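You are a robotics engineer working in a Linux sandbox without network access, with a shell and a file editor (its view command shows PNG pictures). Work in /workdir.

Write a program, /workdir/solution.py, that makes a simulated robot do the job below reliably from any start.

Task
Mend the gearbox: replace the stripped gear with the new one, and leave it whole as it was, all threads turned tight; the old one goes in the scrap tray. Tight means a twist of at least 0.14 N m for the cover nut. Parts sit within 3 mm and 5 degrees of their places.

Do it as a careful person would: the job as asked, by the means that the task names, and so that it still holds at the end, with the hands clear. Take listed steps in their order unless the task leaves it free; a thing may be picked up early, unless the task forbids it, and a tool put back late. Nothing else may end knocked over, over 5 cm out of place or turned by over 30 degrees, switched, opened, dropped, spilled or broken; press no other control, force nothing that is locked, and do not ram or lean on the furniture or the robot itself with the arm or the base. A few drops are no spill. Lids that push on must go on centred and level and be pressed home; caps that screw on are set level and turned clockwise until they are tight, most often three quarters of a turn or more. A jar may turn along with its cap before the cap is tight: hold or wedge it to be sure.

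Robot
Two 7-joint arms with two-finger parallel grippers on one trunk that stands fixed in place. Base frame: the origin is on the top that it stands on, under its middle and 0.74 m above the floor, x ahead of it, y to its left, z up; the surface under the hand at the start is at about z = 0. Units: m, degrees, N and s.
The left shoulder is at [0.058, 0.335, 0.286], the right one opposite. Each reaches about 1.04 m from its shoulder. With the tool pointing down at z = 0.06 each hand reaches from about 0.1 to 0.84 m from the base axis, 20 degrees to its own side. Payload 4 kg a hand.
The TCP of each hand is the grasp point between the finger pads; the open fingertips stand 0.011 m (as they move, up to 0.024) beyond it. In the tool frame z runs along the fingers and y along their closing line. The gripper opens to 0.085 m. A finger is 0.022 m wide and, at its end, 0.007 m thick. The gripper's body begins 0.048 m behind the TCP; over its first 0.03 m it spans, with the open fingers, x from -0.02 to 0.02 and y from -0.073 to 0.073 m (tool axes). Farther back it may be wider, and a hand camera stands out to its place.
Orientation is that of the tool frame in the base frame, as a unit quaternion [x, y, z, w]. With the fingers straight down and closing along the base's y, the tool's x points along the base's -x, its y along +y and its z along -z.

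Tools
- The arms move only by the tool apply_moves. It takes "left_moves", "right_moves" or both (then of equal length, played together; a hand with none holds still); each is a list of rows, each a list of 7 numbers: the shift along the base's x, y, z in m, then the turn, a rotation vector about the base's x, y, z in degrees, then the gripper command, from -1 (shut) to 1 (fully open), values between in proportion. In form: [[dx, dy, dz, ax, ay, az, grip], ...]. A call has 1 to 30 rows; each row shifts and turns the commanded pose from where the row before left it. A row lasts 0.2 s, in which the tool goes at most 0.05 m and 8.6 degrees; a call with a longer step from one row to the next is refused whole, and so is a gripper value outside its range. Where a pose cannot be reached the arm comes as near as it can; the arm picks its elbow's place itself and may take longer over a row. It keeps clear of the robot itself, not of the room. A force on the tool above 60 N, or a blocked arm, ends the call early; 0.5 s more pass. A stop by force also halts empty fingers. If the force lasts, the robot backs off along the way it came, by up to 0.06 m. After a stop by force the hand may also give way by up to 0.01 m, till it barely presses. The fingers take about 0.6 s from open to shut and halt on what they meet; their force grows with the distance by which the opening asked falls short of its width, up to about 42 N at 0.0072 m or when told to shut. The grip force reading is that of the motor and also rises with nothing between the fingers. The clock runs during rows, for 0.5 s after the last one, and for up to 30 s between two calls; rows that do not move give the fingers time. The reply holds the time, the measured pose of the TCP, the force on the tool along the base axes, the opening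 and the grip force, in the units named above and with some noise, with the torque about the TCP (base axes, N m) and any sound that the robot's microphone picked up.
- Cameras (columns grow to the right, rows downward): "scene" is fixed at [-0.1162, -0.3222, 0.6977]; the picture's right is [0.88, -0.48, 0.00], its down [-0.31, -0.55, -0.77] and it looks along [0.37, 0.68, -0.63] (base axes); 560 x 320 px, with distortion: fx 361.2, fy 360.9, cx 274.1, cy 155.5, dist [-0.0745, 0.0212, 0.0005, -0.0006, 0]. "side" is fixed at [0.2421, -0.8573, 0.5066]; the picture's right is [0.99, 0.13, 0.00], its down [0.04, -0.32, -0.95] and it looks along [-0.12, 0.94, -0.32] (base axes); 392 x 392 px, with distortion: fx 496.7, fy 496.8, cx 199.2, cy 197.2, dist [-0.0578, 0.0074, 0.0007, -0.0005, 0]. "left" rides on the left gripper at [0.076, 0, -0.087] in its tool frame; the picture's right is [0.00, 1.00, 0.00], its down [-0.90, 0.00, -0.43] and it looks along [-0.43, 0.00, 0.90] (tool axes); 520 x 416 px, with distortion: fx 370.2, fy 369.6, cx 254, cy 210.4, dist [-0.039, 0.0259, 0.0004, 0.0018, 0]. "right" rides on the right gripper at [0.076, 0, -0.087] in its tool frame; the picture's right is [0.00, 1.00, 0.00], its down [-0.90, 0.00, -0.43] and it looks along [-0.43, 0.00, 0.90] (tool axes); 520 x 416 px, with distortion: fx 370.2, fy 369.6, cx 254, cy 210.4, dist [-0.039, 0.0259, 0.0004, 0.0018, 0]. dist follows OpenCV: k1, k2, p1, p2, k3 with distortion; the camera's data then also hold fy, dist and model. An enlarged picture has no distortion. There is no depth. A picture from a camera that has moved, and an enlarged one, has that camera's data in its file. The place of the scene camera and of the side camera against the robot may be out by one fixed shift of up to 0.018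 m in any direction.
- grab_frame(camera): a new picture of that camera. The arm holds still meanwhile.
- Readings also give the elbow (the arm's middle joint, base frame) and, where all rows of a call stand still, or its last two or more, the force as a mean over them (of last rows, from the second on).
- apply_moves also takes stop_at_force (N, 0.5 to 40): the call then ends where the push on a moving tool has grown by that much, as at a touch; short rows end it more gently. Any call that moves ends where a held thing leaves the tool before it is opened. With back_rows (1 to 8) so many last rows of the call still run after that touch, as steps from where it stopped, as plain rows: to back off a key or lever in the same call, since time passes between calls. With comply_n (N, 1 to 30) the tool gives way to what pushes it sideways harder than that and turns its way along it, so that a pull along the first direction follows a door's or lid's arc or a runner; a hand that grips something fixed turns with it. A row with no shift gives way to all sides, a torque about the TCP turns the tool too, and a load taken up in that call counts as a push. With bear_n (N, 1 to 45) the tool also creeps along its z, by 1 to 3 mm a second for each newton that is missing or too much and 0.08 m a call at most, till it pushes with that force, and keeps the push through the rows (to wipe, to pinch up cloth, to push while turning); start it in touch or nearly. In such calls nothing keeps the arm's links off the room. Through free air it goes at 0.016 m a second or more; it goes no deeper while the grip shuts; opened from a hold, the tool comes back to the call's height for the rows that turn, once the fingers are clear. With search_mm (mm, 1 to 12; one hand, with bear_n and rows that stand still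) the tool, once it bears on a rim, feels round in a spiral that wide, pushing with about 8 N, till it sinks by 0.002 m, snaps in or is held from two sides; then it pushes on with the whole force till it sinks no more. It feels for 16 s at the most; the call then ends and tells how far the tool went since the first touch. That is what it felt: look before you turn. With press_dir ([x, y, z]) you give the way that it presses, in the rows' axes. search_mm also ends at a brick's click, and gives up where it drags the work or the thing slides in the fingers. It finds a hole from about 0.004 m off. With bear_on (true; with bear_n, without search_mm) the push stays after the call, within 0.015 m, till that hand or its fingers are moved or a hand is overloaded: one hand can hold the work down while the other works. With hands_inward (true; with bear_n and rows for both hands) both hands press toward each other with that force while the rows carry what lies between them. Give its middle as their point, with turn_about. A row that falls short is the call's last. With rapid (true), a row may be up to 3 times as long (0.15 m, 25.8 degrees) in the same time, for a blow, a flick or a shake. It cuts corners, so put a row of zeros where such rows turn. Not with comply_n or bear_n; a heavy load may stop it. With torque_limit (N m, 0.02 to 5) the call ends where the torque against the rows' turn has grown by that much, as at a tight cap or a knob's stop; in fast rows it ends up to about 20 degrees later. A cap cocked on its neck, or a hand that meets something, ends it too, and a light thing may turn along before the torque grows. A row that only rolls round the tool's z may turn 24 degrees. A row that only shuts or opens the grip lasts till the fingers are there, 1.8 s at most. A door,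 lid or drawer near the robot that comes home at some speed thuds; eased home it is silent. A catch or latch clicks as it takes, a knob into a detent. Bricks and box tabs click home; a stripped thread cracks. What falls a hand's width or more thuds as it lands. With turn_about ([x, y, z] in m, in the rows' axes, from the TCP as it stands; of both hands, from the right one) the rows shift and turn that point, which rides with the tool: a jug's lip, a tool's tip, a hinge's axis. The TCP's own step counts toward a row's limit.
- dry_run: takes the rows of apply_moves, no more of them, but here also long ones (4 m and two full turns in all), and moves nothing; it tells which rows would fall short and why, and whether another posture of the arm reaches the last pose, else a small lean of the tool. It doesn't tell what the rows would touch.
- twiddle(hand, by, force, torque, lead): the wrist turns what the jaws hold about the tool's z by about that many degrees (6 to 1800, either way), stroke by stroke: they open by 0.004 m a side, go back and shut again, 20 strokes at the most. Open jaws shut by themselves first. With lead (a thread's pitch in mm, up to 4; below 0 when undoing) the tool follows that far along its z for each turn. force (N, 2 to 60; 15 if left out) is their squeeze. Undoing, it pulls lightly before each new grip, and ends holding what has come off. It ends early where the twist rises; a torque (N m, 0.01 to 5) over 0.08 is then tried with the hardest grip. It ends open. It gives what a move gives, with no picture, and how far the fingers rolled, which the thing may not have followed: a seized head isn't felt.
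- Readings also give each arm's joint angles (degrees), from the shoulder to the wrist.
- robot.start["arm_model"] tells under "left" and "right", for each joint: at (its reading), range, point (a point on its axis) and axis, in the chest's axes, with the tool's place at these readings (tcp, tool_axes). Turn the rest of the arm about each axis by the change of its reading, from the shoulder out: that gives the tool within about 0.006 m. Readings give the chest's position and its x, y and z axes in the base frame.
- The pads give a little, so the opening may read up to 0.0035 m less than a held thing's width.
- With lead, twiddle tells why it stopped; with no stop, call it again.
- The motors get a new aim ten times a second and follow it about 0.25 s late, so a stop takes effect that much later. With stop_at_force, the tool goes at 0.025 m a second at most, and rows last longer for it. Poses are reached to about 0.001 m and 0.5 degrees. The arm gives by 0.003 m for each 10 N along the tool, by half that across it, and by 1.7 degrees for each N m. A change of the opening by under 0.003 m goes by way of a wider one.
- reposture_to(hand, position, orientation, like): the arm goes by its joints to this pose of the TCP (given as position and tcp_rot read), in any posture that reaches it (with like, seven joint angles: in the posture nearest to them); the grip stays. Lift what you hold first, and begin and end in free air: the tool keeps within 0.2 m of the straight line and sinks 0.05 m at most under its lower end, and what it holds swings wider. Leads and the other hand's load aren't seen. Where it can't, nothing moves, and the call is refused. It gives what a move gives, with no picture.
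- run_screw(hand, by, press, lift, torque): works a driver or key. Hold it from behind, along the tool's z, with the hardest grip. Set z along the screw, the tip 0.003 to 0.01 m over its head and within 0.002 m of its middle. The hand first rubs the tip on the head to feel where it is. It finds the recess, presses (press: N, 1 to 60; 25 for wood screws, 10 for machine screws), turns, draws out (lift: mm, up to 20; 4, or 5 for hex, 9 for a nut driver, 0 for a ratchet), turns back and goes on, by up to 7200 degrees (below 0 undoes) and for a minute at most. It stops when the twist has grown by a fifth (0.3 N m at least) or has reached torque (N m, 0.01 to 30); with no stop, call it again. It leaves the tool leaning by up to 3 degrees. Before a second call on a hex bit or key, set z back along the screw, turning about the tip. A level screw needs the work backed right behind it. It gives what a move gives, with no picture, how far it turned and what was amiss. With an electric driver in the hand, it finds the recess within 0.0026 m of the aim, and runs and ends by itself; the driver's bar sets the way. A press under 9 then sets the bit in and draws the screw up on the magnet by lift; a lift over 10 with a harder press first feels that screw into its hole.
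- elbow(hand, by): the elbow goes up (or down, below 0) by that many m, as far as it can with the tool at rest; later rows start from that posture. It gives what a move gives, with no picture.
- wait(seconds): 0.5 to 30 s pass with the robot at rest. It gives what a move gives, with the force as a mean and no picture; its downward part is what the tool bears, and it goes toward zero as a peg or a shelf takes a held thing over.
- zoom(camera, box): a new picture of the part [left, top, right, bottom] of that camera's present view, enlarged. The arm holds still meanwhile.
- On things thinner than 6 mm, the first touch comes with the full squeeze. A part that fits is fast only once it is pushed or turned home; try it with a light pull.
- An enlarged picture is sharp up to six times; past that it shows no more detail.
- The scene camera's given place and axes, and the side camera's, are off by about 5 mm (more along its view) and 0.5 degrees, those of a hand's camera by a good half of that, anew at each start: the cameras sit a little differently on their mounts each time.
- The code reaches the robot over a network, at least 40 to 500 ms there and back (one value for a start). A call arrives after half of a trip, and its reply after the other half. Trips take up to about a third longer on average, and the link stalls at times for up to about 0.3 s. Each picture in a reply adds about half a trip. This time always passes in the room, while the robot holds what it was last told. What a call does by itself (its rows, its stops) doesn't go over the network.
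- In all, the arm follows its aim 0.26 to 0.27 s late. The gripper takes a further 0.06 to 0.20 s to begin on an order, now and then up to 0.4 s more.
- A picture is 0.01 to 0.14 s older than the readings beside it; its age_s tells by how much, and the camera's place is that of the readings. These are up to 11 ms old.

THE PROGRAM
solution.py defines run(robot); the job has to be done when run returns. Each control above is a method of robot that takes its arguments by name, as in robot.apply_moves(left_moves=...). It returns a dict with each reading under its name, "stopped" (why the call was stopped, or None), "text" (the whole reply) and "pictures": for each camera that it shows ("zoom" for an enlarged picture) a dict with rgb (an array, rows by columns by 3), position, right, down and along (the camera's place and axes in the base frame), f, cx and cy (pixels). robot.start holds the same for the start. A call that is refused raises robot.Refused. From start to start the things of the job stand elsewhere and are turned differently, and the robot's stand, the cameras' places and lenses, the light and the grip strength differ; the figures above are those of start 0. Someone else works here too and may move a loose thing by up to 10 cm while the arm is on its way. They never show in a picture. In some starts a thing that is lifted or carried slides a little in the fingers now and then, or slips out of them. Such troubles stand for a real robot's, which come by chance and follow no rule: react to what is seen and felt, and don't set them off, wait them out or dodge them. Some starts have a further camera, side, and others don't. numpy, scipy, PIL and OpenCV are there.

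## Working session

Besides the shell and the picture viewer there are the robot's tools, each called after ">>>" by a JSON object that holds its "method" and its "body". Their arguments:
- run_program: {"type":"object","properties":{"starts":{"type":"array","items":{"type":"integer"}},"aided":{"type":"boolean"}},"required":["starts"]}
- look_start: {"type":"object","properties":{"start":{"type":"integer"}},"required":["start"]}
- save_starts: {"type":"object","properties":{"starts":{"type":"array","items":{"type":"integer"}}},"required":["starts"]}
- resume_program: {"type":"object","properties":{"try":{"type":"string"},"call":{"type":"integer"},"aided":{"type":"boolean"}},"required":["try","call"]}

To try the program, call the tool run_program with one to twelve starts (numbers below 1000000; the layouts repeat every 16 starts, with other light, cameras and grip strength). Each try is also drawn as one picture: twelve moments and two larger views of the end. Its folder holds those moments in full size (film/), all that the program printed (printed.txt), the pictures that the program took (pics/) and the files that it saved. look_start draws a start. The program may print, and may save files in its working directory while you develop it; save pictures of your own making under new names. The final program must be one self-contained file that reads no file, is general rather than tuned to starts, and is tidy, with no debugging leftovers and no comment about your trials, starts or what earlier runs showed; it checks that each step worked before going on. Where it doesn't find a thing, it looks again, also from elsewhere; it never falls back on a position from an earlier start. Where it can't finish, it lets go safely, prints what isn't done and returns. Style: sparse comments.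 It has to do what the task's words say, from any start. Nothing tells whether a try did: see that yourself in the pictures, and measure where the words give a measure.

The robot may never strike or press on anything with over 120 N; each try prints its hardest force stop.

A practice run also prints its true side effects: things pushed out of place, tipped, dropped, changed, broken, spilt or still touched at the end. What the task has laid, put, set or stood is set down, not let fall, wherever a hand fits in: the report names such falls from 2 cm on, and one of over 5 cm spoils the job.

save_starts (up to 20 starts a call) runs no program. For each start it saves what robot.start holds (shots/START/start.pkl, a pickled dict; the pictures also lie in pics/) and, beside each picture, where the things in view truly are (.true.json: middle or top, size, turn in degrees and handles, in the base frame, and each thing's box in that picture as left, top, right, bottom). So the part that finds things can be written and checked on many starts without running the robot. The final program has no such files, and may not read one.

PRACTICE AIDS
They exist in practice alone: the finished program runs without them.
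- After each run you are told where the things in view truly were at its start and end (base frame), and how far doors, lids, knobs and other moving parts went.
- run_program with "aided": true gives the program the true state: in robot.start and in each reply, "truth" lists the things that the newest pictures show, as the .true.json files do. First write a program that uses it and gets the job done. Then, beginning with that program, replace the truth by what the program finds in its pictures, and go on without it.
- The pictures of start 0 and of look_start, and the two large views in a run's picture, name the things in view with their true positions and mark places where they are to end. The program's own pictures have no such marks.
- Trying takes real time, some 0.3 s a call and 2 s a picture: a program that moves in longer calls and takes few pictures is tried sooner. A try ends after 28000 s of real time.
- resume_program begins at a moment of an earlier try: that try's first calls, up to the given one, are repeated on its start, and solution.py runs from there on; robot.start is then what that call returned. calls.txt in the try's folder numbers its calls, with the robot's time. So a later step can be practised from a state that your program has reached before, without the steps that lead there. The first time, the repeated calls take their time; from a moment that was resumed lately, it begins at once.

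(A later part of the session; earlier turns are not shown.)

```bash
cd /workdir && cat src/b_view.py
```

```text
# Pictures

def ramp(value, low, high):
    return np.clip((value - low) / (high - low), 0, 1)


BENCH_TINT = np.array([-0.125, 0.0, -0.135])
COLOURS = {
    "bench": lambda r, b, light: ramp(-r - b, 0.06, 0.16) * ramp(b - r, 0.3, 0.15) * ramp(r - b, 0.45, 0.3),
    "blue": lambda r, b, light: ramp(b - r, 0.15, 0.5) * ramp(b, 0.1, 0.3),
    "brass": lambda r, b, light: ramp(-b, 0.25, 0.65) * ramp(r, -0.08, 0.02) * ramp(r, 0.65, 0.45),
    "brown": lambda r, b, light: ramp(r - b, 0.25, 0.55) * ramp(r, 0.0, 0.12) * ramp(r + b, 0.55, 0.25),
    "red": lambda r, b, light: ramp(r + b, 0.4, 0.7) * ramp(r, 0.5, 0.8),
    "white": lambda r, b, light: ramp(light, 0.1, 0.7) * ramp(np.hypot(r, b), 0.3, 0.15),
    "grey": lambda r, b, light: ramp(light, -0.3, 0.1) * ramp(r + b, -0.16, -0.04) * ramp(np.hypot(r, b), 0.3, 0.15),
    "dark": lambda r, b, light: ramp(light, 0.1, -0.3) * ramp(r + b, -0.16, -0.04) * ramp(np.hypot(r, b), 0.3, 0.15),
}


def log_colours(rgb, blur):
    return np.log(cv2.GaussianBlur(rgb.astype(np.float32), (0, 0), blur) + 6)


def bench_colour(pictures):
    pixels = np.vstack([log_colours(picture["rgb"], 2)[::4, ::4].reshape(-1, 3) for picture in pictures])
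    pixels = pixels[pixels[:, 1] > 3.6]
    green = 2 * pixels[:, 1] - pixels[:, 0] - pixels[:, 2]
    pixels = pixels[green > np.percentile(green, 70)]
    return np.median(pixels - pixels[:, 1:2], 0) + np.median(pixels[:, 1])


class View:
    """One picture of the hand's camera, with its colours referred to the bench's."""

    def __init__(self, picture, hiding, bench, mount, shift):
        rgb, self.f, self.time = picture["rgb"], picture["f"], picture["time"]
        self.centre = np.array([picture["cx"], picture["cy"]])
        if picture.get("dist") is not None:
            lens = np.array([[self.f, 0, self.centre[0]], [0, picture["fy"], self.centre[1]], [0, 0, 1]])
            plain = lens.copy()
            plain[1, 1] = self.f
            rgb = cv2.undistort(rgb, lens, np.array(picture["dist"]), None, plain)
        self.size, self.mount = np.array(rgb.shape[1::-1]), mount
        self.given = Frame(-shift) * Frame.of_camera(picture)
        self.log = log_colours(rgb, 1.0) - (bench - BENCH_TINT).astype(np.float32)
        self.maps = {}
        self.clear = np.zeros(rgb.shape[:2], np.uint8)
        self.clear[3:-3, 3:-3] = 1
        for corners in hiding:
            outline = np.clip(self.project(corners), -3000, 3000).astype(np.int32)
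            cv2.fillConvexPoly(self.clear, cv2.convexHull(outline), 0)

    @property
    def camera(self):
        return self.given.nudged(self.mount, self.given.R)

    def over(self, ground):
        """The same view, with all that stands on that ground blanked out."""
        camera, view = self.camera, copy(self)
        rays = np.dstack([(np.indices(self.size).T - self.centre) / self.f, np.ones(self.clear.shape)]) @ camera.R.T
        rays /= np.minimum(rays[..., 2:], -0.05)
        view.maps, view.clear = {}, self.clear.copy()
        for z in (0.005, 0.02, 0.035, 0.05):
            view.clear &= ground.under(camera.p + (z - camera.p[2]) * rays, 0) < z
        return view

    def project(self, points, camera=None):
        local = (camera or self.camera).inverse()(points)
        return local[..., :2] / np.maximum(local[..., 2:], 0.005) * self.f + self.centre

    def pick(self, image, pixels):
        index = np.clip(np.rint(pixels), 0, self.size - 1).astype(int)
        return image[index[..., 1], index[..., 0]]

    def blend(self, image, pixels):
        return cv2.remap(image, pixels.astype(np.float32), None, cv2.INTER_LINEAR, borderMode=cv2.BORDER_REPLICATE)

    def likeness(self, colour):
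        if colour not in self.maps:
            log = cv2.GaussianBlur(self.log, (0, 0), 1.5) if colour == "bench" else self.log
            light = log[..., 1]
            self.maps[colour] = COLOURS[colour](log[..., 0] - light, log[..., 2] - light, light).astype(np.float32)
        return self.maps[colour]

    def evidence(self, colour, size):
        """How much more a pixel has the colour than its surroundings have."""
        if (colour, size) not in self.maps:
            like = self.likeness(colour) * self.clear
            scale = self.f / self.camera.p[2]
            window = (int(3 * size * scale) | 1,) * 2
            around = cv2.blur(like, window) / (cv2.blur(np.float32(self.clear), window) + 1e-3)
            self.maps[colour, size] = (cv2.GaussianBlur(like, (0, 0), 0.0015 * scale) - 0.8 * around) * self.clear
        return self.maps[colour, size]

    def outline(self, shape, frame, spacing=0.0012):
        """Points on the visible outlines of a shape, in its own axes, with their normals in the picture."""
        eye = frame.inverse()(self.camera.p)[2]
        order = sorted(shape, key=lambda s: max(s.corners[:, 2].min() - eye, eye - s.corners[:, 2].max())
                       - 0.002 * (s.colour == "hole") + 1e-4 * np.ptp(s.corners[:, 2]))
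        flat = [self.project(frame(solid.corners)) for solid in order]
        hulls = [cv2.convexHull(pixels.astype(np.float32), returnPoints=False)[:, 0] for pixels in flat]
        scale = self.f / np.linalg.norm(self.camera.p - frame.p)
        sides = []
        for pixels, hull in zip(flat, hulls):
            side = pixels[np.roll(hull, -1)] - pixels[hull]
            length = np.linalg.norm(side, axis=1) + 1e-9
            sides.append((length, side[:, ::-1] * [1, -1] / length[:, None]))
        found = []
        for k, (solid, hull, (length, normals)) in enumerate(zip(order, hulls, sides)):
            ends = np.r_[0, np.cumsum(length)]
            along = np.arange(0, ends[-1], spacing * scale)
            side = np.searchsorted(ends, along, "right") - 1
            share = ((along - ends[side]) / length[side])[:, None]
            points = solid.corners[hull[side]] * (1 - share) + solid.corners[np.roll(hull, -1)[side]] * share
            pixels = self.project(frame(points))
            seen = self.pick(self.clear, pixels) > 0
            for j in range(k):
                seen &= ((pixels[:, None] - flat[j][hulls[j]]) * sides[j][1]).sum(-1).max(1) > 0.0004 * scale
            found.append((solid.colour, points[seen], normals[side][seen]))
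        return [piece for piece in found if len(piece[1])]

    def edges(self, shape, frame, offsets):
        """Outline points, their normals in pixels per metre, and how edge-like the picture is at offsets along these."""
        found = []
        for colour, points, normals in self.outline(shape, frame):
            world = frame(points)
            normals = normals * (self.f / self.camera.inverse()(world)[:, 2:])
            line = self.project(world)[:, None] + normals[:, None] * offsets[:, None]
            gap = normals[:, None] * max(0.0003, offsets[1] - offsets[0])
            taps = [line + side * normals[:, None, ::-1] * [1, -1] for side in (-0.001, 0, 0.001)]
            step = sum(self.blend(self.log, tap - gap) - self.blend(self.log, tap + gap) for tap in taps) / 3
            contrast = np.abs(step.mean(-1)) + 2 * np.ptp(step, axis=-1)
            window = np.ones((1, 2 * min(15, math.ceil(0.0012 / (offsets[1] - offsets[0]))) + 1), np.uint8)
            strength = contrast / (cv2.dilate(contrast, window) + 0.15)
            if colour == "hole":
                strength *= np.where(step.mean(-1) < 0, 0.9, 0.5)
            elif colour == "steel":
                strength *= 0.8
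            else:
                like = self.likeness(colour)
                fall = sum(self.blend(like, tap - 3 * gap) - self.blend(like, tap + 3 * gap) for tap in taps) / 3
                strength *= 0.6 + 0.4 * np.clip(1.5 * fall, -1, 1)
            found.append((points, normals, strength * self.pick(self.clear, line)))
        return [np.vstack(column) for column in zip(*found)]


def align(shape, frame, views, slack, reaches, mount_slack=None, axes=np.eye(3)):
    """Fits a shape's outlines to the pictures. Slack: how far each of its six coordinates may be expected to move."""
    slack = np.r_[slack, np.zeros(6) if mount_slack is None else mount_slack]
    free, total, nudge = np.flatnonzero(slack), np.zeros(12), np.eye(6) * 1e-5
    for reach in reaches:
        offsets = np.linspace(-reach, reach, 31)
        slopes, strengths = [], []
        for view in views:
            found = view.edges(shape, frame, offsets)
            if not found:
                continue
            points, normals, strength = found
            start = view.project(frame(points))
            moved = [view.project(frame.nudged(nudge[k], axes)(points)) if k < 6 else
                     view.project(frame(points), view.camera.nudged(nudge[k - 6], view.given.R)) for k in free]
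            slopes.append(((np.array(moved) - start) * normals).sum(-1).T / (normals ** 2).sum(1, keepdims=True) / 1e-5)
            strengths.append(strength)
        if not slopes:
            return frame, 0.0
        slope, strength, step = np.vstack(slopes), np.vstack(strengths) ** 2, np.zeros(len(free))
        for blur in reach * np.geomspace(0.45, 0.15, 10):
            weights = strength * np.exp(-0.5 * ((offsets - (slope @ step)[:, None]) / blur) ** 2)
            mass = weights.sum(1)
            aim = weights @ offsets / (mass + 1e-9)
            trust = mass / (mass + 0.2) / (3 * blur) ** 2
            stiffness = slope.T @ (slope * trust[:, None]) + np.diag(slack[free] ** -2)
            step = np.linalg.solve(stiffness, slope.T @ (trust * aim) - total[free] / slack[free] ** 2)
        change = np.zeros(12)
        change[free] = step
        total += change
        frame = frame.nudged(change[:6], axes)
        views[0].mount += change[6:]
    near = np.abs(offsets - (slope @ step)[:, None]) < 0.0005
    return frame, float(np.sqrt((strength * near).max(1)).mean())


def body_points(shape):
    """Points spread through the coloured solids, by colour."""
    random, found = np.random.default_rng(0), []
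    for solid in shape:
        if solid.colour in COLOURS and np.ptp(solid.corners[:, 2]) > 0:
            middle = solid.corners.mean(0)
            corners = solid.corners[random.permutation(len(solid.corners))[:20]]
            found.append((solid.colour, middle + (corners - middle) * random.uniform(0.55, 0.92, (20, 1))))
    return found


def colour_match(views, colour, size, points):
    """Mean evidence for a colour at the points, over the views that show them."""
    total, count = 0.0, 0.6
    for view in views:
        pixels = view.project(points)
        total, count = total + view.pick(view.evidence(colour, size), pixels), count + view.pick(view.clear, pixels)
    return total / count


def poses_by_colour(shape, views, spots, count, rests):
    """Likely poses of a shape that covers one of the spots, at one of the given tilts or, if there are none, at any."""
    random, groups, free = np.random.default_rng(0), body_points(shape), not rests
    anchor = shape[0].corners.mean(0)
    corners = np.vstack([solid.corners for solid in shape]) - anchor
    coloured = np.vstack([points for colour, points in groups if colour == shape[0].colour]) - anchor
    size = round(float(np.ptp(corners, axis=0).max()) / 2, 3)
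    probes = np.vstack([ring(0.3 * np.ptp(shape[0].corners[:, 1]), 0, 6), np.zeros(3)])
    planes = [turn([0, 0, 0])] + [turn([0, 0, heading]) @ turn([0, 90, 0]) for heading in (0, 45, 90, 135) if rests != (0,)]
    value = np.max([colour_match(views, shape[0].colour, size, spots[:, None] + probes @ R.T).mean(1) for R in planes], 0)
    for _ in range(count):
        spot = spots[value.argmax()]
        if value.max() < 0.08:
            return
        value[np.linalg.norm(spots - spot, axis=1) < 0.012 + size / 2] = 0
        if free:
            turns = Rotation.from_quat(random.normal(size=(2000, 4)))
        else:
            turns = Rotation.from_euler("yz", np.c_[random.choice(rests, 2000), random.uniform(0, 360, 2000)], degrees=True)
        at = spot - turns.apply(random.choice(coloured, 2000)) + random.normal(0, 0.15 * size, (2000, 3))
        if not free:
            at[:, 2] = spot[2] + corners[:, 2].min() - (turns.as_matrix()[:, 2] @ corners.T).min(1)
        for spread in np.geomspace(1, 0.1, 8):
            R = turns.as_matrix().transpose(0, 2, 1)
            clouds = [(points - anchor) @ R + at[:, None] for _, points in groups]
            score = np.mean([colour_match(views, colour, size, cloud).mean(1) for (colour, _), cloud in zip(groups, clouds)], 0)
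            score += 30 * np.minimum(0, np.min([cloud[..., 2].min(1) for cloud in clouds], 0))
            best = np.argsort(-score)[:40]
            frame = Frame(at[best[0]], R[best[0]].T) * Frame(-anchor)
            parents, fresh = np.tile(best, 12), spread * (np.arange(480) >= 40)[:, None]
            at = at[parents] + fresh * random.normal(0, 0.005, (480, 3)) * [1, 1, free]
            turns = Rotation.from_rotvec(fresh * random.normal(0, 0.3, (480, 3)) * [free, free, 1]) * turns[parents]
        yield frame, float(score[best[0]])
```

```bash
cd /workdir && cat src/c_sight.py
```

```text
class Sight:
    """What the hand's camera can tell. Scores run from 0 to 1."""
    COARSE, FINE = (0.008, 0.005, 0.003), (0.007, 0.004, 0.002, 0.0012)
    PINNED = (0.0003, 0.0003, 0, 0.07, 0.07, 0)

    def __init__(self, robot, arm):
        self.robot, self.arm = robot, arm
        self.mount, self.shift, self.bench = np.zeros(6), np.zeros(3), None
        self.lens = robot.start["pictures"]["right"]
        self.eye = arm.frame.inverse() * Frame.of_camera(self.lens)

    def snap(self, point=None, half=0.0, load=()):
        """A picture, enlarged round the point if one is given, with the hand's place and what hides the view."""
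        hand = self.arm.frame
        hiding = [hand(piece) for piece in (*finger_pieces(self.arm.width), *load)]
        if point is not None:
            local, size = (hand * self.eye).inverse()(point), np.array(self.lens["rgb"].shape[1::-1])
            scale = self.lens["f"] / max(local[2], 0.05)
            extent = np.minimum(half * scale * np.array([1.25, 1.0]), size / 2)
            centre = np.clip(local[:2] * scale + [self.lens["cx"], self.lens["cy"]], extent, size - extent)
            box = [int(value) for value in np.r_[centre - extent, centre + extent]]
            picture = self.robot.zoom(camera="right", box=box)["pictures"]["zoom"]
        else:
            picture = self.robot.grab_frame(camera="right")["pictures"]["right"]
        return {**picture, "time": self.arm.time - picture["age_s"]}, hand, hiding

    def views(self, shots):
        if self.bench is None and shots:
            self.bench = bench_colour([picture for picture, _, _ in shots])
            self.shift = np.mean([picture["position"] - hand(HAND_CAMERA) for picture, hand, _ in shots], 0)
        return [View(picture, hiding, self.bench, self.mount, self.shift) for picture, _, hiding in shots]

    def close_up(self, part, frame, margin, load=()):
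        return self.views([self.snap(frame(part.middle), part.radius + margin, load)])

    @staticmethod
    def bare_bench(views):
        cells = np.dstack([Terrain.XY, np.zeros(Terrain.SHAPE)])
        bare = np.zeros(Terrain.SHAPE, bool)
        for view in views:
            seen = view.pick(view.likeness("bench") * view.clear, view.project(cells)) > 0.5
            bare |= cv2.morphologyEx(np.uint8(seen), cv2.MORPH_OPEN, disc(2)) > 0
        return bare

    @staticmethod
    def search(part, views, spots, count, rests, reaches=FINE):
        """Where the thing may be, best first, as (frame, score of its outline, score of its colours)."""
        slack = [0.01, 0.01, 0, 0, 0, 0.1] if rests else [0.01, 0.01, 0.01, 0.3, 0.3, 0.3]
        flips = {COVER: ([0, 0, 180], [180, 0, 0], [0, 180, 0]), NUT: ([180, 0, 0],)}.get(part, ())
        anchor, found = Frame(part.shape[0].corners.mean(0)), []
        for frame, colour in poses_by_colour(part.shape, views, spots, count, rests) if views else ():
            starts = [frame] + [frame * anchor * Frame(R=turn(flip)) * anchor.inverse() for flip in flips if not rests or flip[2]]
            fits = [align(part.shape, start, views, slack, reaches) for start in starts if part is not COVER or start.tilt <= 90]
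            fits = [(frame, score * (frame(part.corners)[:, 2].min() > -0.008)) for frame, score in fits]
            found.append((*max(fits, key=lambda fit: fit[1]), colour))
        return sorted(found, key=lambda item: -item[1] * item[2])

    @staticmethod
    def resting(part, views, near, floor):
        """The best fit among the ways in which the part could lie on a floor; these get the benefit of the doubt."""
        middle, fits = part.middle, {}
        first = near.heading if part is COVER else bearing(near.R[1, 2], near.R[0, 2])
        for rest in part.rests:
            for heading in range(0, 360, 45 if rest % 180 else 180 if part is COVER else 360):
                R = turn([0, 0, first + heading]) @ turn([0, rest, 0])
                start = Frame([*(near(middle) - R @ middle)[:2], floor - (part.corners @ R[2]).min(initial=0)], R)
                frame, score = align(part.shape, start, views, [0.01, 0.01, 0.0007, 0.01, 0.01, 0.3], Sight.FINE)
                fits[rest, heading] = Frame((start(middle) - frame(middle)) * UP) * frame, score
        best = max(fits, key=lambda key: fits[key][1])
        frame, score = fits[best]
        # The nut on its head differs only by the faint edge of its collar.
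        if part is NUT and best == (0, 0) and fits[180, 0][1] > score - 0.14:
            return fits[180, 0][0], score + 0.08
        return frame, score + 0.03

    def lying(self, part, view, ground, spots):
        """The place and score of a thing that rests on the open bench, from one view."""
        guesses = sorted(poses_by_colour(part.shape, [view.over(ground)], spots, 3, part.rests), key=lambda guess: -guess[1])
        frames = [frame for frame, colour in guesses if colour > 0.2]
        others = [frame for frame in frames if distance(frame(part.middle), frames[0](part.middle)) > 0.03]
        fits = [(None, 0.0)]
        for frame in frames[:1] + others[:1]:
            if fits[-1][1] < 0.4:
                fits.append(self.resting(part, [view], frame, 0.0))
        return max(fits, key=lambda fit: fit[1])

    def look(self, part, guess, pinned=False, load=()):
        """The place of a thing close to where it is expected, or None. A pinned one can only lean."""
        broad = part in (COVER, TRAY)
        views = self.close_up(part, guess, 0.025 if broad else 0.015, load)
        if pinned:
            slack, enough = np.array(self.PINNED), 0.2
        elif min(abs(guess.tilt - rest) for rest in part.rests) > 4:
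            slack, enough = np.array([0.005, 0.005, 0.001, 0.02, 0.02, 0.1]), 0.33
        else:
            lying = 20 < guess.tilt < 160
            slack, enough = np.array([0.005, 0.005, 0, 0, 0, 0.1 * (broad or lying)]), 0.36 if lying else 0.42
        fits = [align(part.shape, guess, views, slack, self.FINE)]
        if broad and guess.tilt < 1 and abs(guess.p[2]) < 0.003:
            spots = guess(part.level * UP) + block((-0.04, 0.04), (-0.04, 0.04), (0, 0), 0.004)
            fits += [(frame, score - 0.04) for frame, score, _ in self.search(part, views, spots, 1, (0,))]
        for x, y, _ in ring(1.0, 0, 6):
            if max(score for _, score in fits) < 0.5:
                start = guess.nudged(slack * [x, y, 0, x, y, 0], np.eye(3))
                fits.append(align(part.shape, start, views, slack, self.FINE))
        frame, score = max(fits, key=lambda fit: fit[1])
        if part is COVER and score < enough:
            # It may rest askew on something low.
            (frame, score), enough = align(part.shape, frame, views, [0.005] * 3 + [0.1] * 3, self.FINE), 0.5
        note('look', part.name, '%.2f' % score, ERR(part, frame))
        return frame if score > enough else None

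    def held(self, part, grasp, lifted):
        """The part's place in the hand, or None. Only once it is lifted can it have slid down."""
        hand = self.arm.frame
        guess, axes = hand * grasp, attitude(hand.heading)
        views = self.close_up(part, guess, 0.008)
        slack = np.array([0.0003, 0.0002, 0.005, 0, 0.02, 0] if lifted else [0.001, 0.0002, 0.0002, 0, 0.01, 0])
        slack[5] = 0.01 * (part is COVER)
        frame, score = guess, -1.0
        for slide in (0, 0.004, 0.008, 0.012, -0.004) if lifted else (0,):
            other, other_score = align(part.shape, Frame(-slide * UP) * guess, views, slack, self.FINE[1:], axes=axes)
            if other_score > score + 0.04:
                frame, score = other, other_score
        if (guess.p - frame.p)[2] < 0.0015:
            frame = Frame((guess.p - frame.p) * UP) * frame
        note('held', part.name, '%.2f' % score, ERR(part, frame), 'change', np.round(1000 * axes.T @ (frame.p - guess.p), 1))
        return hand.inverse() * frame if score > 0.33 else None

    def watch(self, part, frame, ground, load):
        """Waits till a thing has stopped rolling; gives its place, and its velocity if it still creeps along."""
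        for _ in range(10):
            views = []
            for pause in (0.5, 1.5):
                self.arm.wait(pause)
                views += self.close_up(part, frame, 0.06, load)
            spots = frame(part.middle) * [1, 1, 0] + block((-0.07, 0.07), (-0.07, 0.07), (part.level,) * 2, 0.004)
            seen, score = self.lying(part, views[1], ground, spots)
            note('watch', '%.2f' % score, seen and ERR(part, seen))
            if score < 0.33:
                break
            slack = [0.01, 0.01, 0, 0, 0, 0.02]
            (before, then), (after, now) = (align(part.shape, seen, [view], slack, self.FINE) for view in views)
            velocity = (after(part.middle) - before(part.middle)) / (views[1].time - views[0].time)
            note('velocity', 1000 * velocity, '%.2f %.2f' % (then, now))
            if then > 0.85 * now:
                return (seen, velocity) if np.linalg.norm(velocity) > 0.0005 else (frame, None)
            frame = seen
        return frame, None
```

```bash
cd /workdir && head -c 29000 src/d_job.py
```

```text
# The job

ORDER = (OLD_GEAR, NEW_GEAR, SPINDLE, COVER, NUT)
HUB = np.array([0.19, 0.12])
HEADROOM = 0.055  # over the bench; below it the hand feels its way
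TOURS = (((0.22, 0.02, -180, 8), (0.22, 0.22, -180, 8), (0.22, 0.36, -190, 0), (0.2, 0.12, -255, 8), (0.2, 0.16, -105, 8)),
         ((0.1, 0.1, -100, 0), (0.3, 0.42, -130, 0), (0.24, 0.44, -200, -15), (0.3, 0.2, -200, -15),
          (0.14, 0.14, -270, 0), (0.24, -0.1, -200, 0)))


def strain(lean):
    return lean / 75 if lean > 0 else -lean / 48


class Job:
    def __init__(self, robot):
        self.arm = Arm(robot)
        self.sight = Sight(robot, self.arm)
        self.bare, self.box = np.zeros(Terrain.SHAPE, bool), None
        self.places, self.load, self.hold, self.grasp = {}, None, None, None
        self.done, self.parked, self.missing = set(), {NEW_GEAR}, []
        self.failed_grips, self.failed_spots = [], []
        self.first_views, self.first_places = [], {}
        self.tracks = {}  # of things that creep over the bench: place, time and velocity
        self.upset = False  # the tray may have been struck since the old gear went in

    # Finding a way

    def terrain(self, gripped=None, width=1.0, bare=None):
        """All that stands on the bench, but for the pieces of the gripped thing up to that width."""
        ground = Terrain(self.bare if bare is None else bare)
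        ground.add(ground.within(np.zeros(2), 0.055), 0.13)
        if self.box is not None:
            housing = ground.inside(self.box, HOUSING_SIZE)
            ground.add(ground.inside(self.box, BASE_SIZE), 0.007)
            for x, y in product((-0.06, 0.06), (-0.023, 0.023)):
                ground.add(ground.within(self.box([x, y, 0]), 0.0055), 0.012)
            ground.add(ground.inside(self.box, (0.108, 0.028)), 0.03)
            ground.add(housing, 0.042)
            ground.add(housing & ~ground.inside(self.box * Frame([-0.008, 0, 0]), (0.07, 0.045)), HOUSING_RIM)
            ground.add(ground.inside(self.box * Frame([-0.035, -0.033, 0]), (0.009, 0.022)), 0.052)
            ground.add(ground.within(self.box(NUT.seat), 0.003), STUD_TOP)
        for part, frame in self.places.items():
            if part is TRAY:
                ground.add(ground.inside(frame, TRAY_SIZE), TRAY_FLOOR)
                ground.add(ground.inside(frame, TRAY_SIZE) & ~ground.inside(frame, TRAY_HOLLOW), TRAY_RIM)
            elif part is not self.load:
                for solid in part.bodies:
                    if part is not gripped or np.ptp(solid.corners[:, 1]) > width + 0.002:
                        ground.add_solid(frame(solid.corners))
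        return ground

    def admits(self, ground, pose, points, shifts=np.zeros(3)):
        """Whether the hand has room in this pose, so shifted: the fingers barely, the rest with some to spare."""
        world, fingers = Frame.of_hand(pose)(points) + shifts[..., None, :], points[:, 2] > -0.03
        return (self.arm.may_reach(pose, points, shifts) & (ground.gap(world[..., fingers, :], 0.002) > 0.0003)
                & (ground.gap(world[..., ~fingers, :], 0.006) > 0.004))

    def body(self):
        points = hand_points(self.arm.width)
        return points if self.load is None else np.vstack([points, self.grasp(self.load.points)])

    def route(self, ground, goal, then):
        """Poses that lead up, across and down towards the goal, clear of all things and within reach."""
        here, body = self.arm.pose, self.body()
        there = Frame.of_hand(goal)(body)
        if ground.gap(there, 0.004) < 0.003 or not self.arm.may_reach(goal, body):
            return None
        above = goal + RISE * max(0.0, HEADROOM - there[:, 2].min())
        hub_before, hub_after = np.r_[HUB, 0, here[3:]], np.r_[HUB, 0, goal[3:]]
        ways = ([], [np.r_[goal[:3], here[3:]]], [np.r_[here[:3], goal[3:]]], [hub_after], [hub_before],
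                [hub_before, np.r_[HUB, 0, here[3], 0, 0], np.r_[HUB, 0, goal[3], 0, 0], hub_after])
        routes = []
        for rank, way in enumerate(ways):
            legs = np.array([here, *way, goal]) * (1 - RISE)
            samples = np.vstack([np.linspace(a, b, 2 + int(np.abs((b - a) / [0.008, 0.008, 1, 6, 6, 6]).max()))
                                 for a, b in zip(legs, legs[1:])])
            hands = [Frame.of_hand(sample) for sample in samples]
            swept = np.vstack([hand(body) for hand in hands])
            level = max(min(here[2], above[2]), 0.007 - ground.gap(swept, 0.006), HEADROOM - swept[:, 2].min())
            legs[:, 2] = np.maximum(level, [here[2], *[level] * len(way), above[2]])
            bends = [self.arm.bend(Frame(level * UP) * hand) for hand in hands]
            if (swept[:, 0].max() < max(AHEAD, swept[:len(body), 0].max() + 0.002)
                    and min(bends) > min(LEAST_BEND, bends[0] - 0.01)):
                routes.append((level + 0.003 * rank, [*legs, above]))
        for _, poses in sorted(routes, key=lambda route: route[0]):
            if self.arm.reaches([*poses, goal, *then]):
                return poses
        return None

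    def sidestep(self, ground):
        """Close to the left arm the hand may have no room to rise; it then feels its way out sideways."""
        arm, here, body = self.arm, self.arm.pose, self.arm.frame(self.body())
        rise, apart = max(0.02, 0.17 - here[2]) * RISE, distance(here[:2], arm.left_base)
        if apart > 0.2 or arm.reaches([here, here + rise]):
            return False
        for shift in np.vstack([ring(radius, up, 12) for radius in (0.03, 0.06, 0.1) for up in (0.005, 0.025)]):
            there = here + np.r_[shift, 0, 0, 0]
            if (distance(there[:2], arm.left_base) > apart + 0.015
                    and ground.gap(body + np.linspace(0, shift, 12)[1:, None], 0.004).min() > 0.002
                    and arm.reaches([there, there + rise])):
                note('== sidestep', shift)
                return arm.shift(shift, 0.005, stop_at_force=5)
        return False

    def go(self, goal, then=(), ground=None):
        """Goes to the pose if it and those that follow can be reached."""
        arm, goal, ground = self.arm, np.array(goal, float), ground or self.terrain()
        poses = self.route(ground, goal, then)
        if poses is None and self.sidestep(ground):
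            poses = self.route(ground, goal, then)
        if poses is None:
            return False
        arrived = arm.travel(poses, 0.03 if self.load is None else 0.02)
        if arrived and poses[-1][2] > goal[2] + 0.001:
            arrived = arm.follow([goal], 0.005, stop_at_force=4)
        self.check_load()
        if arm.stopped:
            raise Trouble("the hand was stopped on its way")
        return arrived and distance(arm.frame.p, goal[:3]) < 0.015

    def retreat(self):
        return any(self.go(np.r_[HUB, height, self.arm.pose[3], 0, 0]) for height in (0.14, 0.19))

    def spread(self, width, ground):
        """Sets the opening of the empty fingers, where they have room to move."""
        arm, before = self.arm, self.arm.width
        if abs(width - before) > 0.002:
            swept = np.vstack([hand_points(between) for between in np.linspace(before, width, 8)])
            swept = arm.frame(swept[swept[:, 2] > -0.045])
            if ground.gap(swept, 0.004) < 0.003:
                note('== room to spread')
                if not self.go(arm.pose + RISE * max(0.02, 0.1 - swept[:, 2].min()), ground=ground) and not self.retreat():
                    raise NoWay("the fingers have no room")
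        arm.grip(width)
        if width + 0.004 < arm.width < before + 0.001:
            arm.grip(before)
            raise Trouble("the empty fingers met something")

    def unwind(self):
        """Turns the wrist back if it has flipped over."""
        arm = self.arm
        twist, bend = arm.reply["right_joint angles"][4:6]
        if (bend < 0 or abs(twist) > 110) and self.go(np.r_[HUB, 0.34, arm.pose[3], 0, 0]):
            note('== unwind')
            any(arm.reposture("right", Frame([*HUB, height], attitude(yaw)), [80, 30, 0, 80, 0, 70, yaw + 100])
                for yaw in (-180, -90, 0) for height in (0.3, 0.38))

    def make_room(self, point):
        arm = self.arm
        if distance(point[:2], arm.left_base) < 0.22 and len(arm.left_turns(point)):
            if distance(arm.frame.p[:2], arm.left_base) < 0.18:
                self.retreat()
            arm.left_away(point)

    # Finding things

    def load_pieces(self):
        return [] if self.load is None else [self.grasp(solid.corners) for solid in self.load.shape]

    def overview(self, stations):
        height = 0.29 if self.load is None else 0.34
        for x, y, yaw, lean in stations:
            if self.go((x, y, height, yaw, lean, 0)):
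                TR.tag = 'tour'
                yield self.sight.snap(load=self.load_pieces())

    def circle(self, point, gap, half=None):
        """Views of the point from up to three sides."""
        shots, taken, ground = [], [], self.terrain()
        yaws = sorted(range(-270, 1, 45), key=lambda yaw: abs(yaw - self.arm.pose[3]))
        for spread, lean in ((80, 0), (80, -25), (40, 0), (40, 25), (40, -25)):
            for yaw in yaws:
                pose = np.r_[point - attitude(yaw, lean) @ [0.03, 0, gap], yaw, lean, 0]
                if len(shots) < 3 and all(abs(yaw - other) > spread for other in taken) and self.go(pose, ground=ground):
                    taken.append(yaw)
                    shots.append(self.sight.snap(point if half else None, half, self.load_pieces()))
                    yield shots[-1]

    def open_bench(self, part):
        """All that is known not to be the part. Small unknown patches may be the part itself."""
        return self.terrain(part, bare=cv2.morphologyEx(np.uint8(self.bare), cv2.MORPH_CLOSE, disc(15)) > 0)

    def spots(self, part, upright):
        """Where the first solid of a thing could be."""
        grid = block((-0.08, 0.46), (-0.25, 0.62), (part.level,) * 2 if upright else (0.005, 0.085), 0.005)
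        ground = Terrain(self.bare)
        plausible = ground.gap(grid[:, None] * [1, 1, 0], 0.0) > -0.15
        return grid[plausible & (self.terrain().gap(grid[:, None], 0.02) < 0.06)]

    def inspect(self, part, guess):
        """Measures from close by a thing in any position; gives its frame, its score and its track, if any."""
        gap, ground = 0.1 if self.load is None else 0.15, self.open_bench(part)
        floors = {0.0, float(self.terrain().under(guess(part.middle), 0))}
        self.places[part], found = guess, (guess, 0.0, None)
        self.make_room(guess.p)
        TR.tag = 'inspect ' + part.name
        if next(self.circle(guess(part.middle), gap), None) is not None:
            guess, velocity = self.sight.watch(part, guess, ground, self.load_pieces())
            if velocity is None:
                found = *self.measure(part, guess, gap, floors), None
            else:
                found = self.trail(part, guess, gap, velocity)
        del self.places[part]
        note('inspect', part.name, '%.2f' % found[1], ERR(part, found[0]), 'printed' * bool(self.is_printed(part, *found[:2])))
        return (guess, 0.0, None) if self.is_printed(part, *found[:2]) else found

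    def is_printed(self, part, frame, score):
        """What was there while the part was still elsewhere is only a likeness, as on the leaflet."""
        homes = self.first_places.get(part, frame), self.box
        return (all(distance(home.p[:2], frame.p[:2]) > part.radius + 0.04 for home in homes)
                and align(part.shape, frame, self.first_views, [0.002] * 3 + [0.02] * 3, (0.003, 0.002))[1] > 0.4 * score)

    def measure(self, part, guess, gap, floors):
        point = guess(part.middle)
        views = self.sight.views(list(self.circle(point, gap, part.radius + 0.03)))
        heights = (part.level,) * 2 if part is TRAY else (max(0.004, point[2] - 0.035), point[2] + 0.035)
        spots = block(*zip(point[:2] - 0.05, point[:2] + 0.05), heights, 0.004)
        fits = [fit[:2] for fit in self.sight.search(part, views, spots, 3, (0,) * (part is TRAY))[:1]]
        if fits and part is not TRAY:
            fits += [self.sight.resting(part, views, fits[0][0], floor) for floor in floors]
        if part is not TRAY and (not fits or distance(fits[0][0](part.middle), point) > 0.004):
            fits.append(self.sight.resting(part, views, guess, 0.0))
        if part is COVER:
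            fits.append(align(part.shape, guess, views, [0.01] * 3 + [0.3] * 3, Sight.FINE))
        if fits and part is NEW_GEAR and distance(point[:2], self.box(part.seat)[:2]) < 0.03:
            # White on pale grey: it scores low in the housing.
            frame, score = align(part.shape, self.box * Frame(part.seat), views, Sight.PINNED, Sight.FINE)
            fits.append((frame, score + 0.12))
        return max(fits, key=lambda fit: fit[1], default=(guess, 0.0))

    def trail(self, part, guess, gap, velocity):
        """Measures a creeping thing; the views are shifted along with it."""
        since = self.arm.time
        views = self.sight.views(list(islice(self.circle(guess(part.middle) + 6 * velocity, gap, part.radius + 0.04), 2)))
        for view in views:
            view.given = Frame(velocity * (since - view.time)) * view.given
        frame, score = self.sight.resting(part, views, guess, 0.0)
        return frame, score + 0.05, (frame, since, velocity)

    def guesses(self, part, shots):
        """Where the part may be: first as each picture comes in, and then from all of them together."""
        views = []
        for shot in shots:
            views += self.sight.views([shot])
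            self.bare |= self.sight.bare_bench(views[-1:])
            frame, score = self.sight.lying(part, views[-1], self.open_bench(part), self.spots(part, True))
            note('lying', '%.2f' % score, frame and ERR(part, frame))
            if score > 0.33:
                yield frame
        found = self.sight.search(part, views, self.spots(part, part is TRAY), 6, (0,) * (part is TRAY), Sight.COARSE)
        note('guesses', [('%.2f %.2f' % item[1:], ERR(part, item[0])) for item in found[:4]])
        yield from [frame for frame, outline, colour in found[:3] if outline * colour > 0.04]

    def find(self, part):
        note('== find', part.name)
        last = self.places.pop(part, None)
        if self.load is None:
            self.spread(0.085, self.terrain())
        best, tried = (last, 0.0, None), []
        TR.tag = 'around ' + part.name
        rounds = ((self.circle(last.p * [1, 1, 0], 0.21) if last else (), 0.5), (self.overview(TOURS[0]), 0.48),
                  (self.overview(TOURS[1]), 0.44), (self.overview(TOURS[0]), 0.38))
        for shots, enough in rounds:
            if enough < 0.4:
                tried.clear()
            for guess in self.guesses(part, shots):
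                if all(distance(guess(part.middle), other(part.middle)) > 0.025
                       or abs(guess.tilt - other.tilt) * part.radius > 1.1 for other in tried):
                    tried.append(guess)
                    best = max(best, self.inspect(part, guess), key=lambda fit: fit[1])
                if best[1] >= enough:
                    break
            if best[1] >= enough:
                if best[2]:
                    self.tracks[part] = best[2]
                return self.register(part, best[0])
        raise Stuck(f"the {part.name} is nowhere to be seen")

    def register(self, part, frame):
        for floor in (0.0, TRAY_FLOOR, *[COVER.seat[2]] * (part is COVER)):
            if frame.tilt < 4 and abs(frame.p[2] - floor) < 0.002:
                frame = Frame.upright([*(frame(part.middle) - part.middle)[:2], floor], frame.heading)
        footprint = Terrain(np.ones(Terrain.SHAPE, bool))
        for solid in part.bodies:
            footprint.add_solid(frame(solid.corners))
        self.bare |= cv2.dilate(np.uint8(footprint.height > 0), disc(2)) > 0
        self.places[part] = frame
        if part in self.missing:
            self.missing.remove(part)
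        self.review(part)

    def review(self, part):
        if part in ORDER and part is not NUT:
            (self.done.add if self.is_home(part) else self.done.discard)(part)

    def miss(self, part):
        self.tracks.pop(part, None)
        if part not in self.missing:
            self.missing.append(part)

    def is_seated(self, part):
        off = (self.box * Frame(part.seat)).inverse() * self.places[part]
        if part is COVER:
            return off.tilt < 3 and all(distance(off(hole), hole) < 0.0022 for hole in (SPINDLE.seat, NUT.seat))
        if part is NUT:
            return off.tilt < 12 and np.linalg.norm(off.p[:2]) < 0.003 and -0.003 < off.p[2] < 0.011
        return off.tilt < 8 and np.linalg.norm(off.p) < 0.0025

    def is_home(self, part):
        if part is not OLD_GEAR:
            return self.is_seated(part)
        if TRAY not in self.places:
            return False
        middle = self.places[TRAY].inverse()(self.places[part](part.middle))
        return bool((np.abs(middle) < [TRAY_HOLLOW[0] / 2, TRAY_HOLLOW[1] / 2, 0.033]).all())

    def look(self, part):
        """Updates the place of a thing under the hand; false if it is not there."""
        TR.tag = 'look ' + part.name
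        pinned = part in (OLD_GEAR, NEW_GEAR, SPINDLE) and self.is_seated(part)
        guess = Frame(self.box(part.seat), self.places[part].R) if pinned else self.places[part]
        seen = self.sight.look(part, guess, pinned, self.load_pieces())
        if seen is None:
            self.miss(part)
        else:
            self.places[part] = seen
        return seen is not None

    def foresee(self, part, time):
        """The part's place at that time."""
        if part in self.tracks:
            frame, since, velocity = self.tracks[part]
            self.places[part] = Frame(velocity * (time - since)) * frame
        return self.places[part]

    def look_before(self, part, time):
        """Looks at the part; one that creeps, twice and just before that time."""
        if part not in self.tracks:
            return self.look(part)
        for lead in (7, 4.5):
            self.arm.wait(float(np.clip(time - lead - self.arm.time, 0.5, 20)))
            self.foresee(part, self.arm.time + 0.3)
            if not self.look(part):
                return False
            seen, (before, since, _) = self.places[part], self.tracks[part]
            crept = (seen(part.middle) - before(part.middle)) * [1, 1, 0]
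            self.tracks[part] = seen, self.arm.time, crept / (self.arm.time - since)
            note('track', 1000 * self.tracks[part][2], 'early by', time - self.arm.time)
        return True

    def calibrate(self):
        """Measures the gearbox from all sides, and with it how the camera sits on its mount."""
        self.make_room(self.box(NUT.seat))
        TR.tag = 'box'
        stations = ((-90, 0, 0.14), (-135, 0, 0.12), (-180, 20, 0.19), (-225, -15, 0.13), (-270, 0, 0.14))
        views = self.sight.views([self.sight.snap(self.box([0.005, 0, 0.06]), 0.06) for yaw, lean, z in stations
                                  if self.go((*self.box.p[:2], z, yaw, lean, 0))])
        if len(views) < 3:
            return False
        self.box, score = align(GEARBOX.shape, self.box, views, [0.01, 0.01, 0, 0, 0, 0.1],
                                (0.008, 0.005, 0.003, 0.002, 0.0012), [0.003, 0.003, 0.004, 0.006, 0.006, 0.006])
        note('calibrated', len(views), score, self.box.p, self.box.heading, self.sight.mount)
        if score < 0.45:
            self.sight.mount[:] = 0
        return score >= 0.45

    def survey(self):
        self.arm.left_away(HUB + [0, 0.12])
        views = []
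        for stations in (*TOURS, TOURS[0]):
            views += self.sight.views(list(self.overview(stations)))
            self.bare = self.sight.bare_bench(views)
            for frame, _, _ in self.sight.search(GEARBOX, views, self.spots(GEARBOX, True), 6, (0,), Sight.COARSE)[:1]:
                self.box = frame
                self.bare |= Terrain.inside(frame, BASE_SIZE)
                self.places = {part: frame * Frame(part.seat) for part in (OLD_GEAR, SPINDLE, COVER, NUT)}
                if self.calibrate():
                    return self.chart(views)
            self.box, self.places = None, {}
        raise Stuck("the gearbox is nowhere to be seen")

    def chart(self, views):
        self.bare = self.sight.bare_bench(views) | Terrain.inside(self.box, np.add(BASE_SIZE, 0.016))
        self.places = {part: self.box * Frame(part.seat) for part in self.places}
        for part in (TRAY, NEW_GEAR):
            for view in views:
                view.maps.clear()
            found = self.sight.search(part, views, self.spots(part, True), 6, (0,), (0.008, 0.005, 0.003, 0.002))
            note('chart', part.name, [('%.2f %.2f' % item[1:], ERR(part, item[0])) for item in found[:2]])
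            if found and found[0][1] > 0.3 and found[0][2] > 0.35:
                self.register(part, found[0][0])
            else:
                self.miss(part)
        self.first_views, self.first_places = views, dict(self.places)

    # Picking up

    def grips(self, part):
        """Attitudes of the hand that close square across the part, with how awkward they are."""
        frame, now = self.places[part], self.arm.pose[3]
        axis, standing = frame.R[:, 2], not 8 < frame.tilt < 172
        first = self.box.heading if standing else bearing(axis[1], axis[0])
        square = np.cross(axis, turn([0, 0, first])[:, 0] if abs(axis[2]) > 0.7 else -UP)
        square = frame.R[:, 1] if part is COVER else square / np.linalg.norm(square)
        for angle in np.arange(0, 360, 180 if part is COVER else 15 if abs(axis[2]) > 0.5 else 7.5):
            closing = turn(axis * angle) @ square
            yaw, roll = (bearing(-closing[0], closing[1]) + 290) % 360 - 290, -math.degrees(math.asin(closing[2]))
            if abs(roll) > 31:
                continue
            along = attitude(yaw, 0, roll).T @ -axis
            straight = bearing(along[0], along[2])
            for lean in (straight + np.arange(-25, 26, 12.5) if frame.tilt < 8 else np.arange(-35, 66, 10)):
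                slant = wrap(lean - straight)
                ends = [1.5 * strain(slant) if frame.tilt < 60 else strain(slant)]
                ends += [strain(wrap(slant + side * rest)) + 0.1 for rest in part.rests[1:] for side in (-1, 1)
                         if rest < frame.tilt - 40]
                cost = max(strain(lean), min(ends)) + abs(roll) / 60 + (abs(yaw - now) + abs(yaw + 240) / 2) / 2000
                cost += 0.4 * (part is COVER and abs(wrap(yaw - frame.heading)) > 90)
                cost += sum(p is part and abs(yaw - y) < 25 and abs(lean - l) < 15 for p, y, l in self.failed_grips)
                yield cost, (yaw, lean, roll)

    @staticmethod
    def grip_pose(frame, hold, angles, offset=0.0):
        pad = [offset, 0, tip_reach(hold.width) - hold.depth]
        return np.r_[frame(hold.contact * UP) - attitude(*angles) @ pad, angles]

    @staticmethod
    def grip_shifts(frame, hold, angles):
        """Shifts of the hand that leave enough of the part between the pads, with how much worse they hold."""
        R, aside = attitude(*angles), 0.007 + 0.65 * hold.leeway
        shifts = np.array([[x, 0, -z] for x in np.linspace(-aside, aside, 5) for z in (0, 0.002, 0.0035, 0.0055, 0.009)])
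        line = np.linspace([-hold.leeway, 0, hold.span[0]], [hold.leeway, 0, hold.span[1]], 40)
        local = (line - hold.contact * UP) @ frame.R.T @ R - shifts[:, None]
        between = (np.abs(local[..., 0]) < 0.0085) & (local[..., 2] < hold.depth - 0.0032)
        length = between.mean(1) * distance(line[0], line[-1])
        cost = 0.1 * shifts.any(1) + 0.15 * np.abs(shifts[:, 0]) / aside + 0.5 * np.maximum(0, 1 - length / 0.01)
        return shifts[length > 0.003] @ R.T, cost[length > 0.003]

    def approaches(self, part, ground):
        """Holds that leave the hand room, the best first, each with a pose over the part and the one in which to close."""
        frame, options = self.places[part], []
        for rank, usual in enumerate(part.holds):
            around, holds = self.terrain(part, usual.width), (usual, replace(usual, opening=usual.width + 0.005))
            hands = [np.vstack([hand_points(hold.opening), hand_points(hold.width)]) for hold in holds]
            for cost, angles in self.grips(part):
                pose, (shifts, flaws) = self.grip_pose(frame, usual, angles), self.grip_shifts(frame, usual, angles)
                costs = np.array([np.where(self.admits(around, pose, hand, shifts), flaws, np.inf) for hand in hands])
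                costs += [[cost + 0.4 * rank], [cost + 0.4 * rank + 0.25]]
                if np.isfinite(costs).any():
                    narrow, k = np.unravel_index(costs.argmin(), costs.shape)
                    options.append((costs.min(), holds[narrow], pose + np.r_[shifts[k], 0, 0, 0], around))
        for _, hold, pose, around in sorted(options, key=lambda option: option[0]):
            opened = hand_points(hold.opening)
            hover = pose - np.r_[0.03 * attitude(*pose[3:])[:, 2], 0, 0, 0]
            hover += RISE * np.clip(0.006 - ground.gap(Frame.of_hand(hover)(opened), 0.004), 0, 0.04)
            if self.admits(around, pose, opened, np.linspace(0, hover[:3] - pose[:3], 8)).all():
                yield hold, hover, pose

    def approach(self, part):
        ground = self.terrain()
        for self.hold, hover, pose in islice(self.approaches(part, ground), 40):
            self.spread(self.hold.opening, ground)
            try:
                if self.go(hover, [pose], ground):
                    return hover, pose
            except Trouble:
                self.failed_grips.append((part, *pose[3:5]))
                raise
        creeping = part in self.tracks
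        self.miss(part)
        if not creeping and self.drag(part):
            raise Trouble(f"the {part.name} had to be drawn into the open")
        raise NoWay(f"the {part.name} is out of reach")

    def ways_out(self, part, ground):
        """Shifts over the bench that bring the part to where it can be gripped, the best first, with their costs."""
        frame, hold = self.places[part], part.holds[0]
        shifts = block((-0.14, 0.14), (-0.21, 0.21), (0, 0), 0.007)
        ways = frame(part.corners) + np.linspace(0, shifts, 25)[:, :, None]
        blocked, length = ground.under(ways, 0) > TRAY_FLOOR + 0.001, np.linalg.norm(shifts, axis=1)
        cost = 10 * (blocked.any(0) & ~blocked[0]).mean(-1) + 4 * length + 2 * (length < 0.012)
        cost += sum((ground.under(ways[-1], margin) > TRAY_FLOOR + 0.001).mean(-1) for margin in (0, 0.008, 0.016, 0.024))
        cost += 8 * np.maximum(0, 0.16 - np.linalg.norm((frame.p + shifts)[:, :2] - self.arm.left_base, axis=1))
        poses = [self.grip_pose(frame * Frame([along, 0, 0]), hold, angles) + (0.001 if part is COVER else 0.0055) * RISE
                 for _, angles in sorted(self.grips(part))[:24] for along in {0, 0.8 * hold.leeway, -0.8 * hold.leeway}]
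        for opening in (hold.width + 0.006, hold.opening, hold.opening + 0.006, hold.opening + 0.012):
            tight, opened = np.flatnonzero(cost < cost.min() + 2), hand_points(opening)
            for pose in poses:
                tight = tight[~self.admits(ground, pose, opened, shifts[tight])]
            cost[tight] += 0.5
        return sorted(zip(cost, shifts), key=lambda way: way[0])

    def drag(self, part):
        """Draws a thing that lies too tight for a grip into the open, with the shut fingers pressed on it."""
        arm, frame, ground, whole = self.arm, self.places[part], self.terrain(part), self.terrain()
        if frame(part.corners)[:, 2].min() > 0.015:
            return False
        hand, leeway, options = hand_points(0.0), part.holds[0].leeway, []
        for (cost, shift), along, lean, yaw in product(self.ways_out(part, ground)[:40:3], {0, leeway, -leeway},
                                                       (0, 15, -15, 30), range(-270, -89, 30)):
            point = frame(part.middle + [0.85 * along, 0, 0])
            point[2] = whole.under(point, 0.006)
            pose = np.r_[point - attitude(yaw, lean)[:, 2] * tip_reach(0), yaw, lean, 0]
            pose += RISE * (point[2] - Frame.of_hand(pose)(hand)[:, 2].min())
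            if self.admits(ground, pose, hand, np.linspace(0, shift, 13)).all():
                crowding = max(0.0, 0.17 - distance(Frame.of_hand(pose)(-0.15 * UP)[:2], arm.left_base))
                options.append((cost + 0.3 * strain(lean) + 2 * abs(along) + 8 * crowding, pose, shift))
        self.spread(0.0, whole)
        for _, pose, shift in sorted(options, key=lambda option: option[0])[:60]:
            if self.go(pose + 0.025 * RISE, [pose, pose + np.r_[shift, 0, 0, 0]], whole):
          
```

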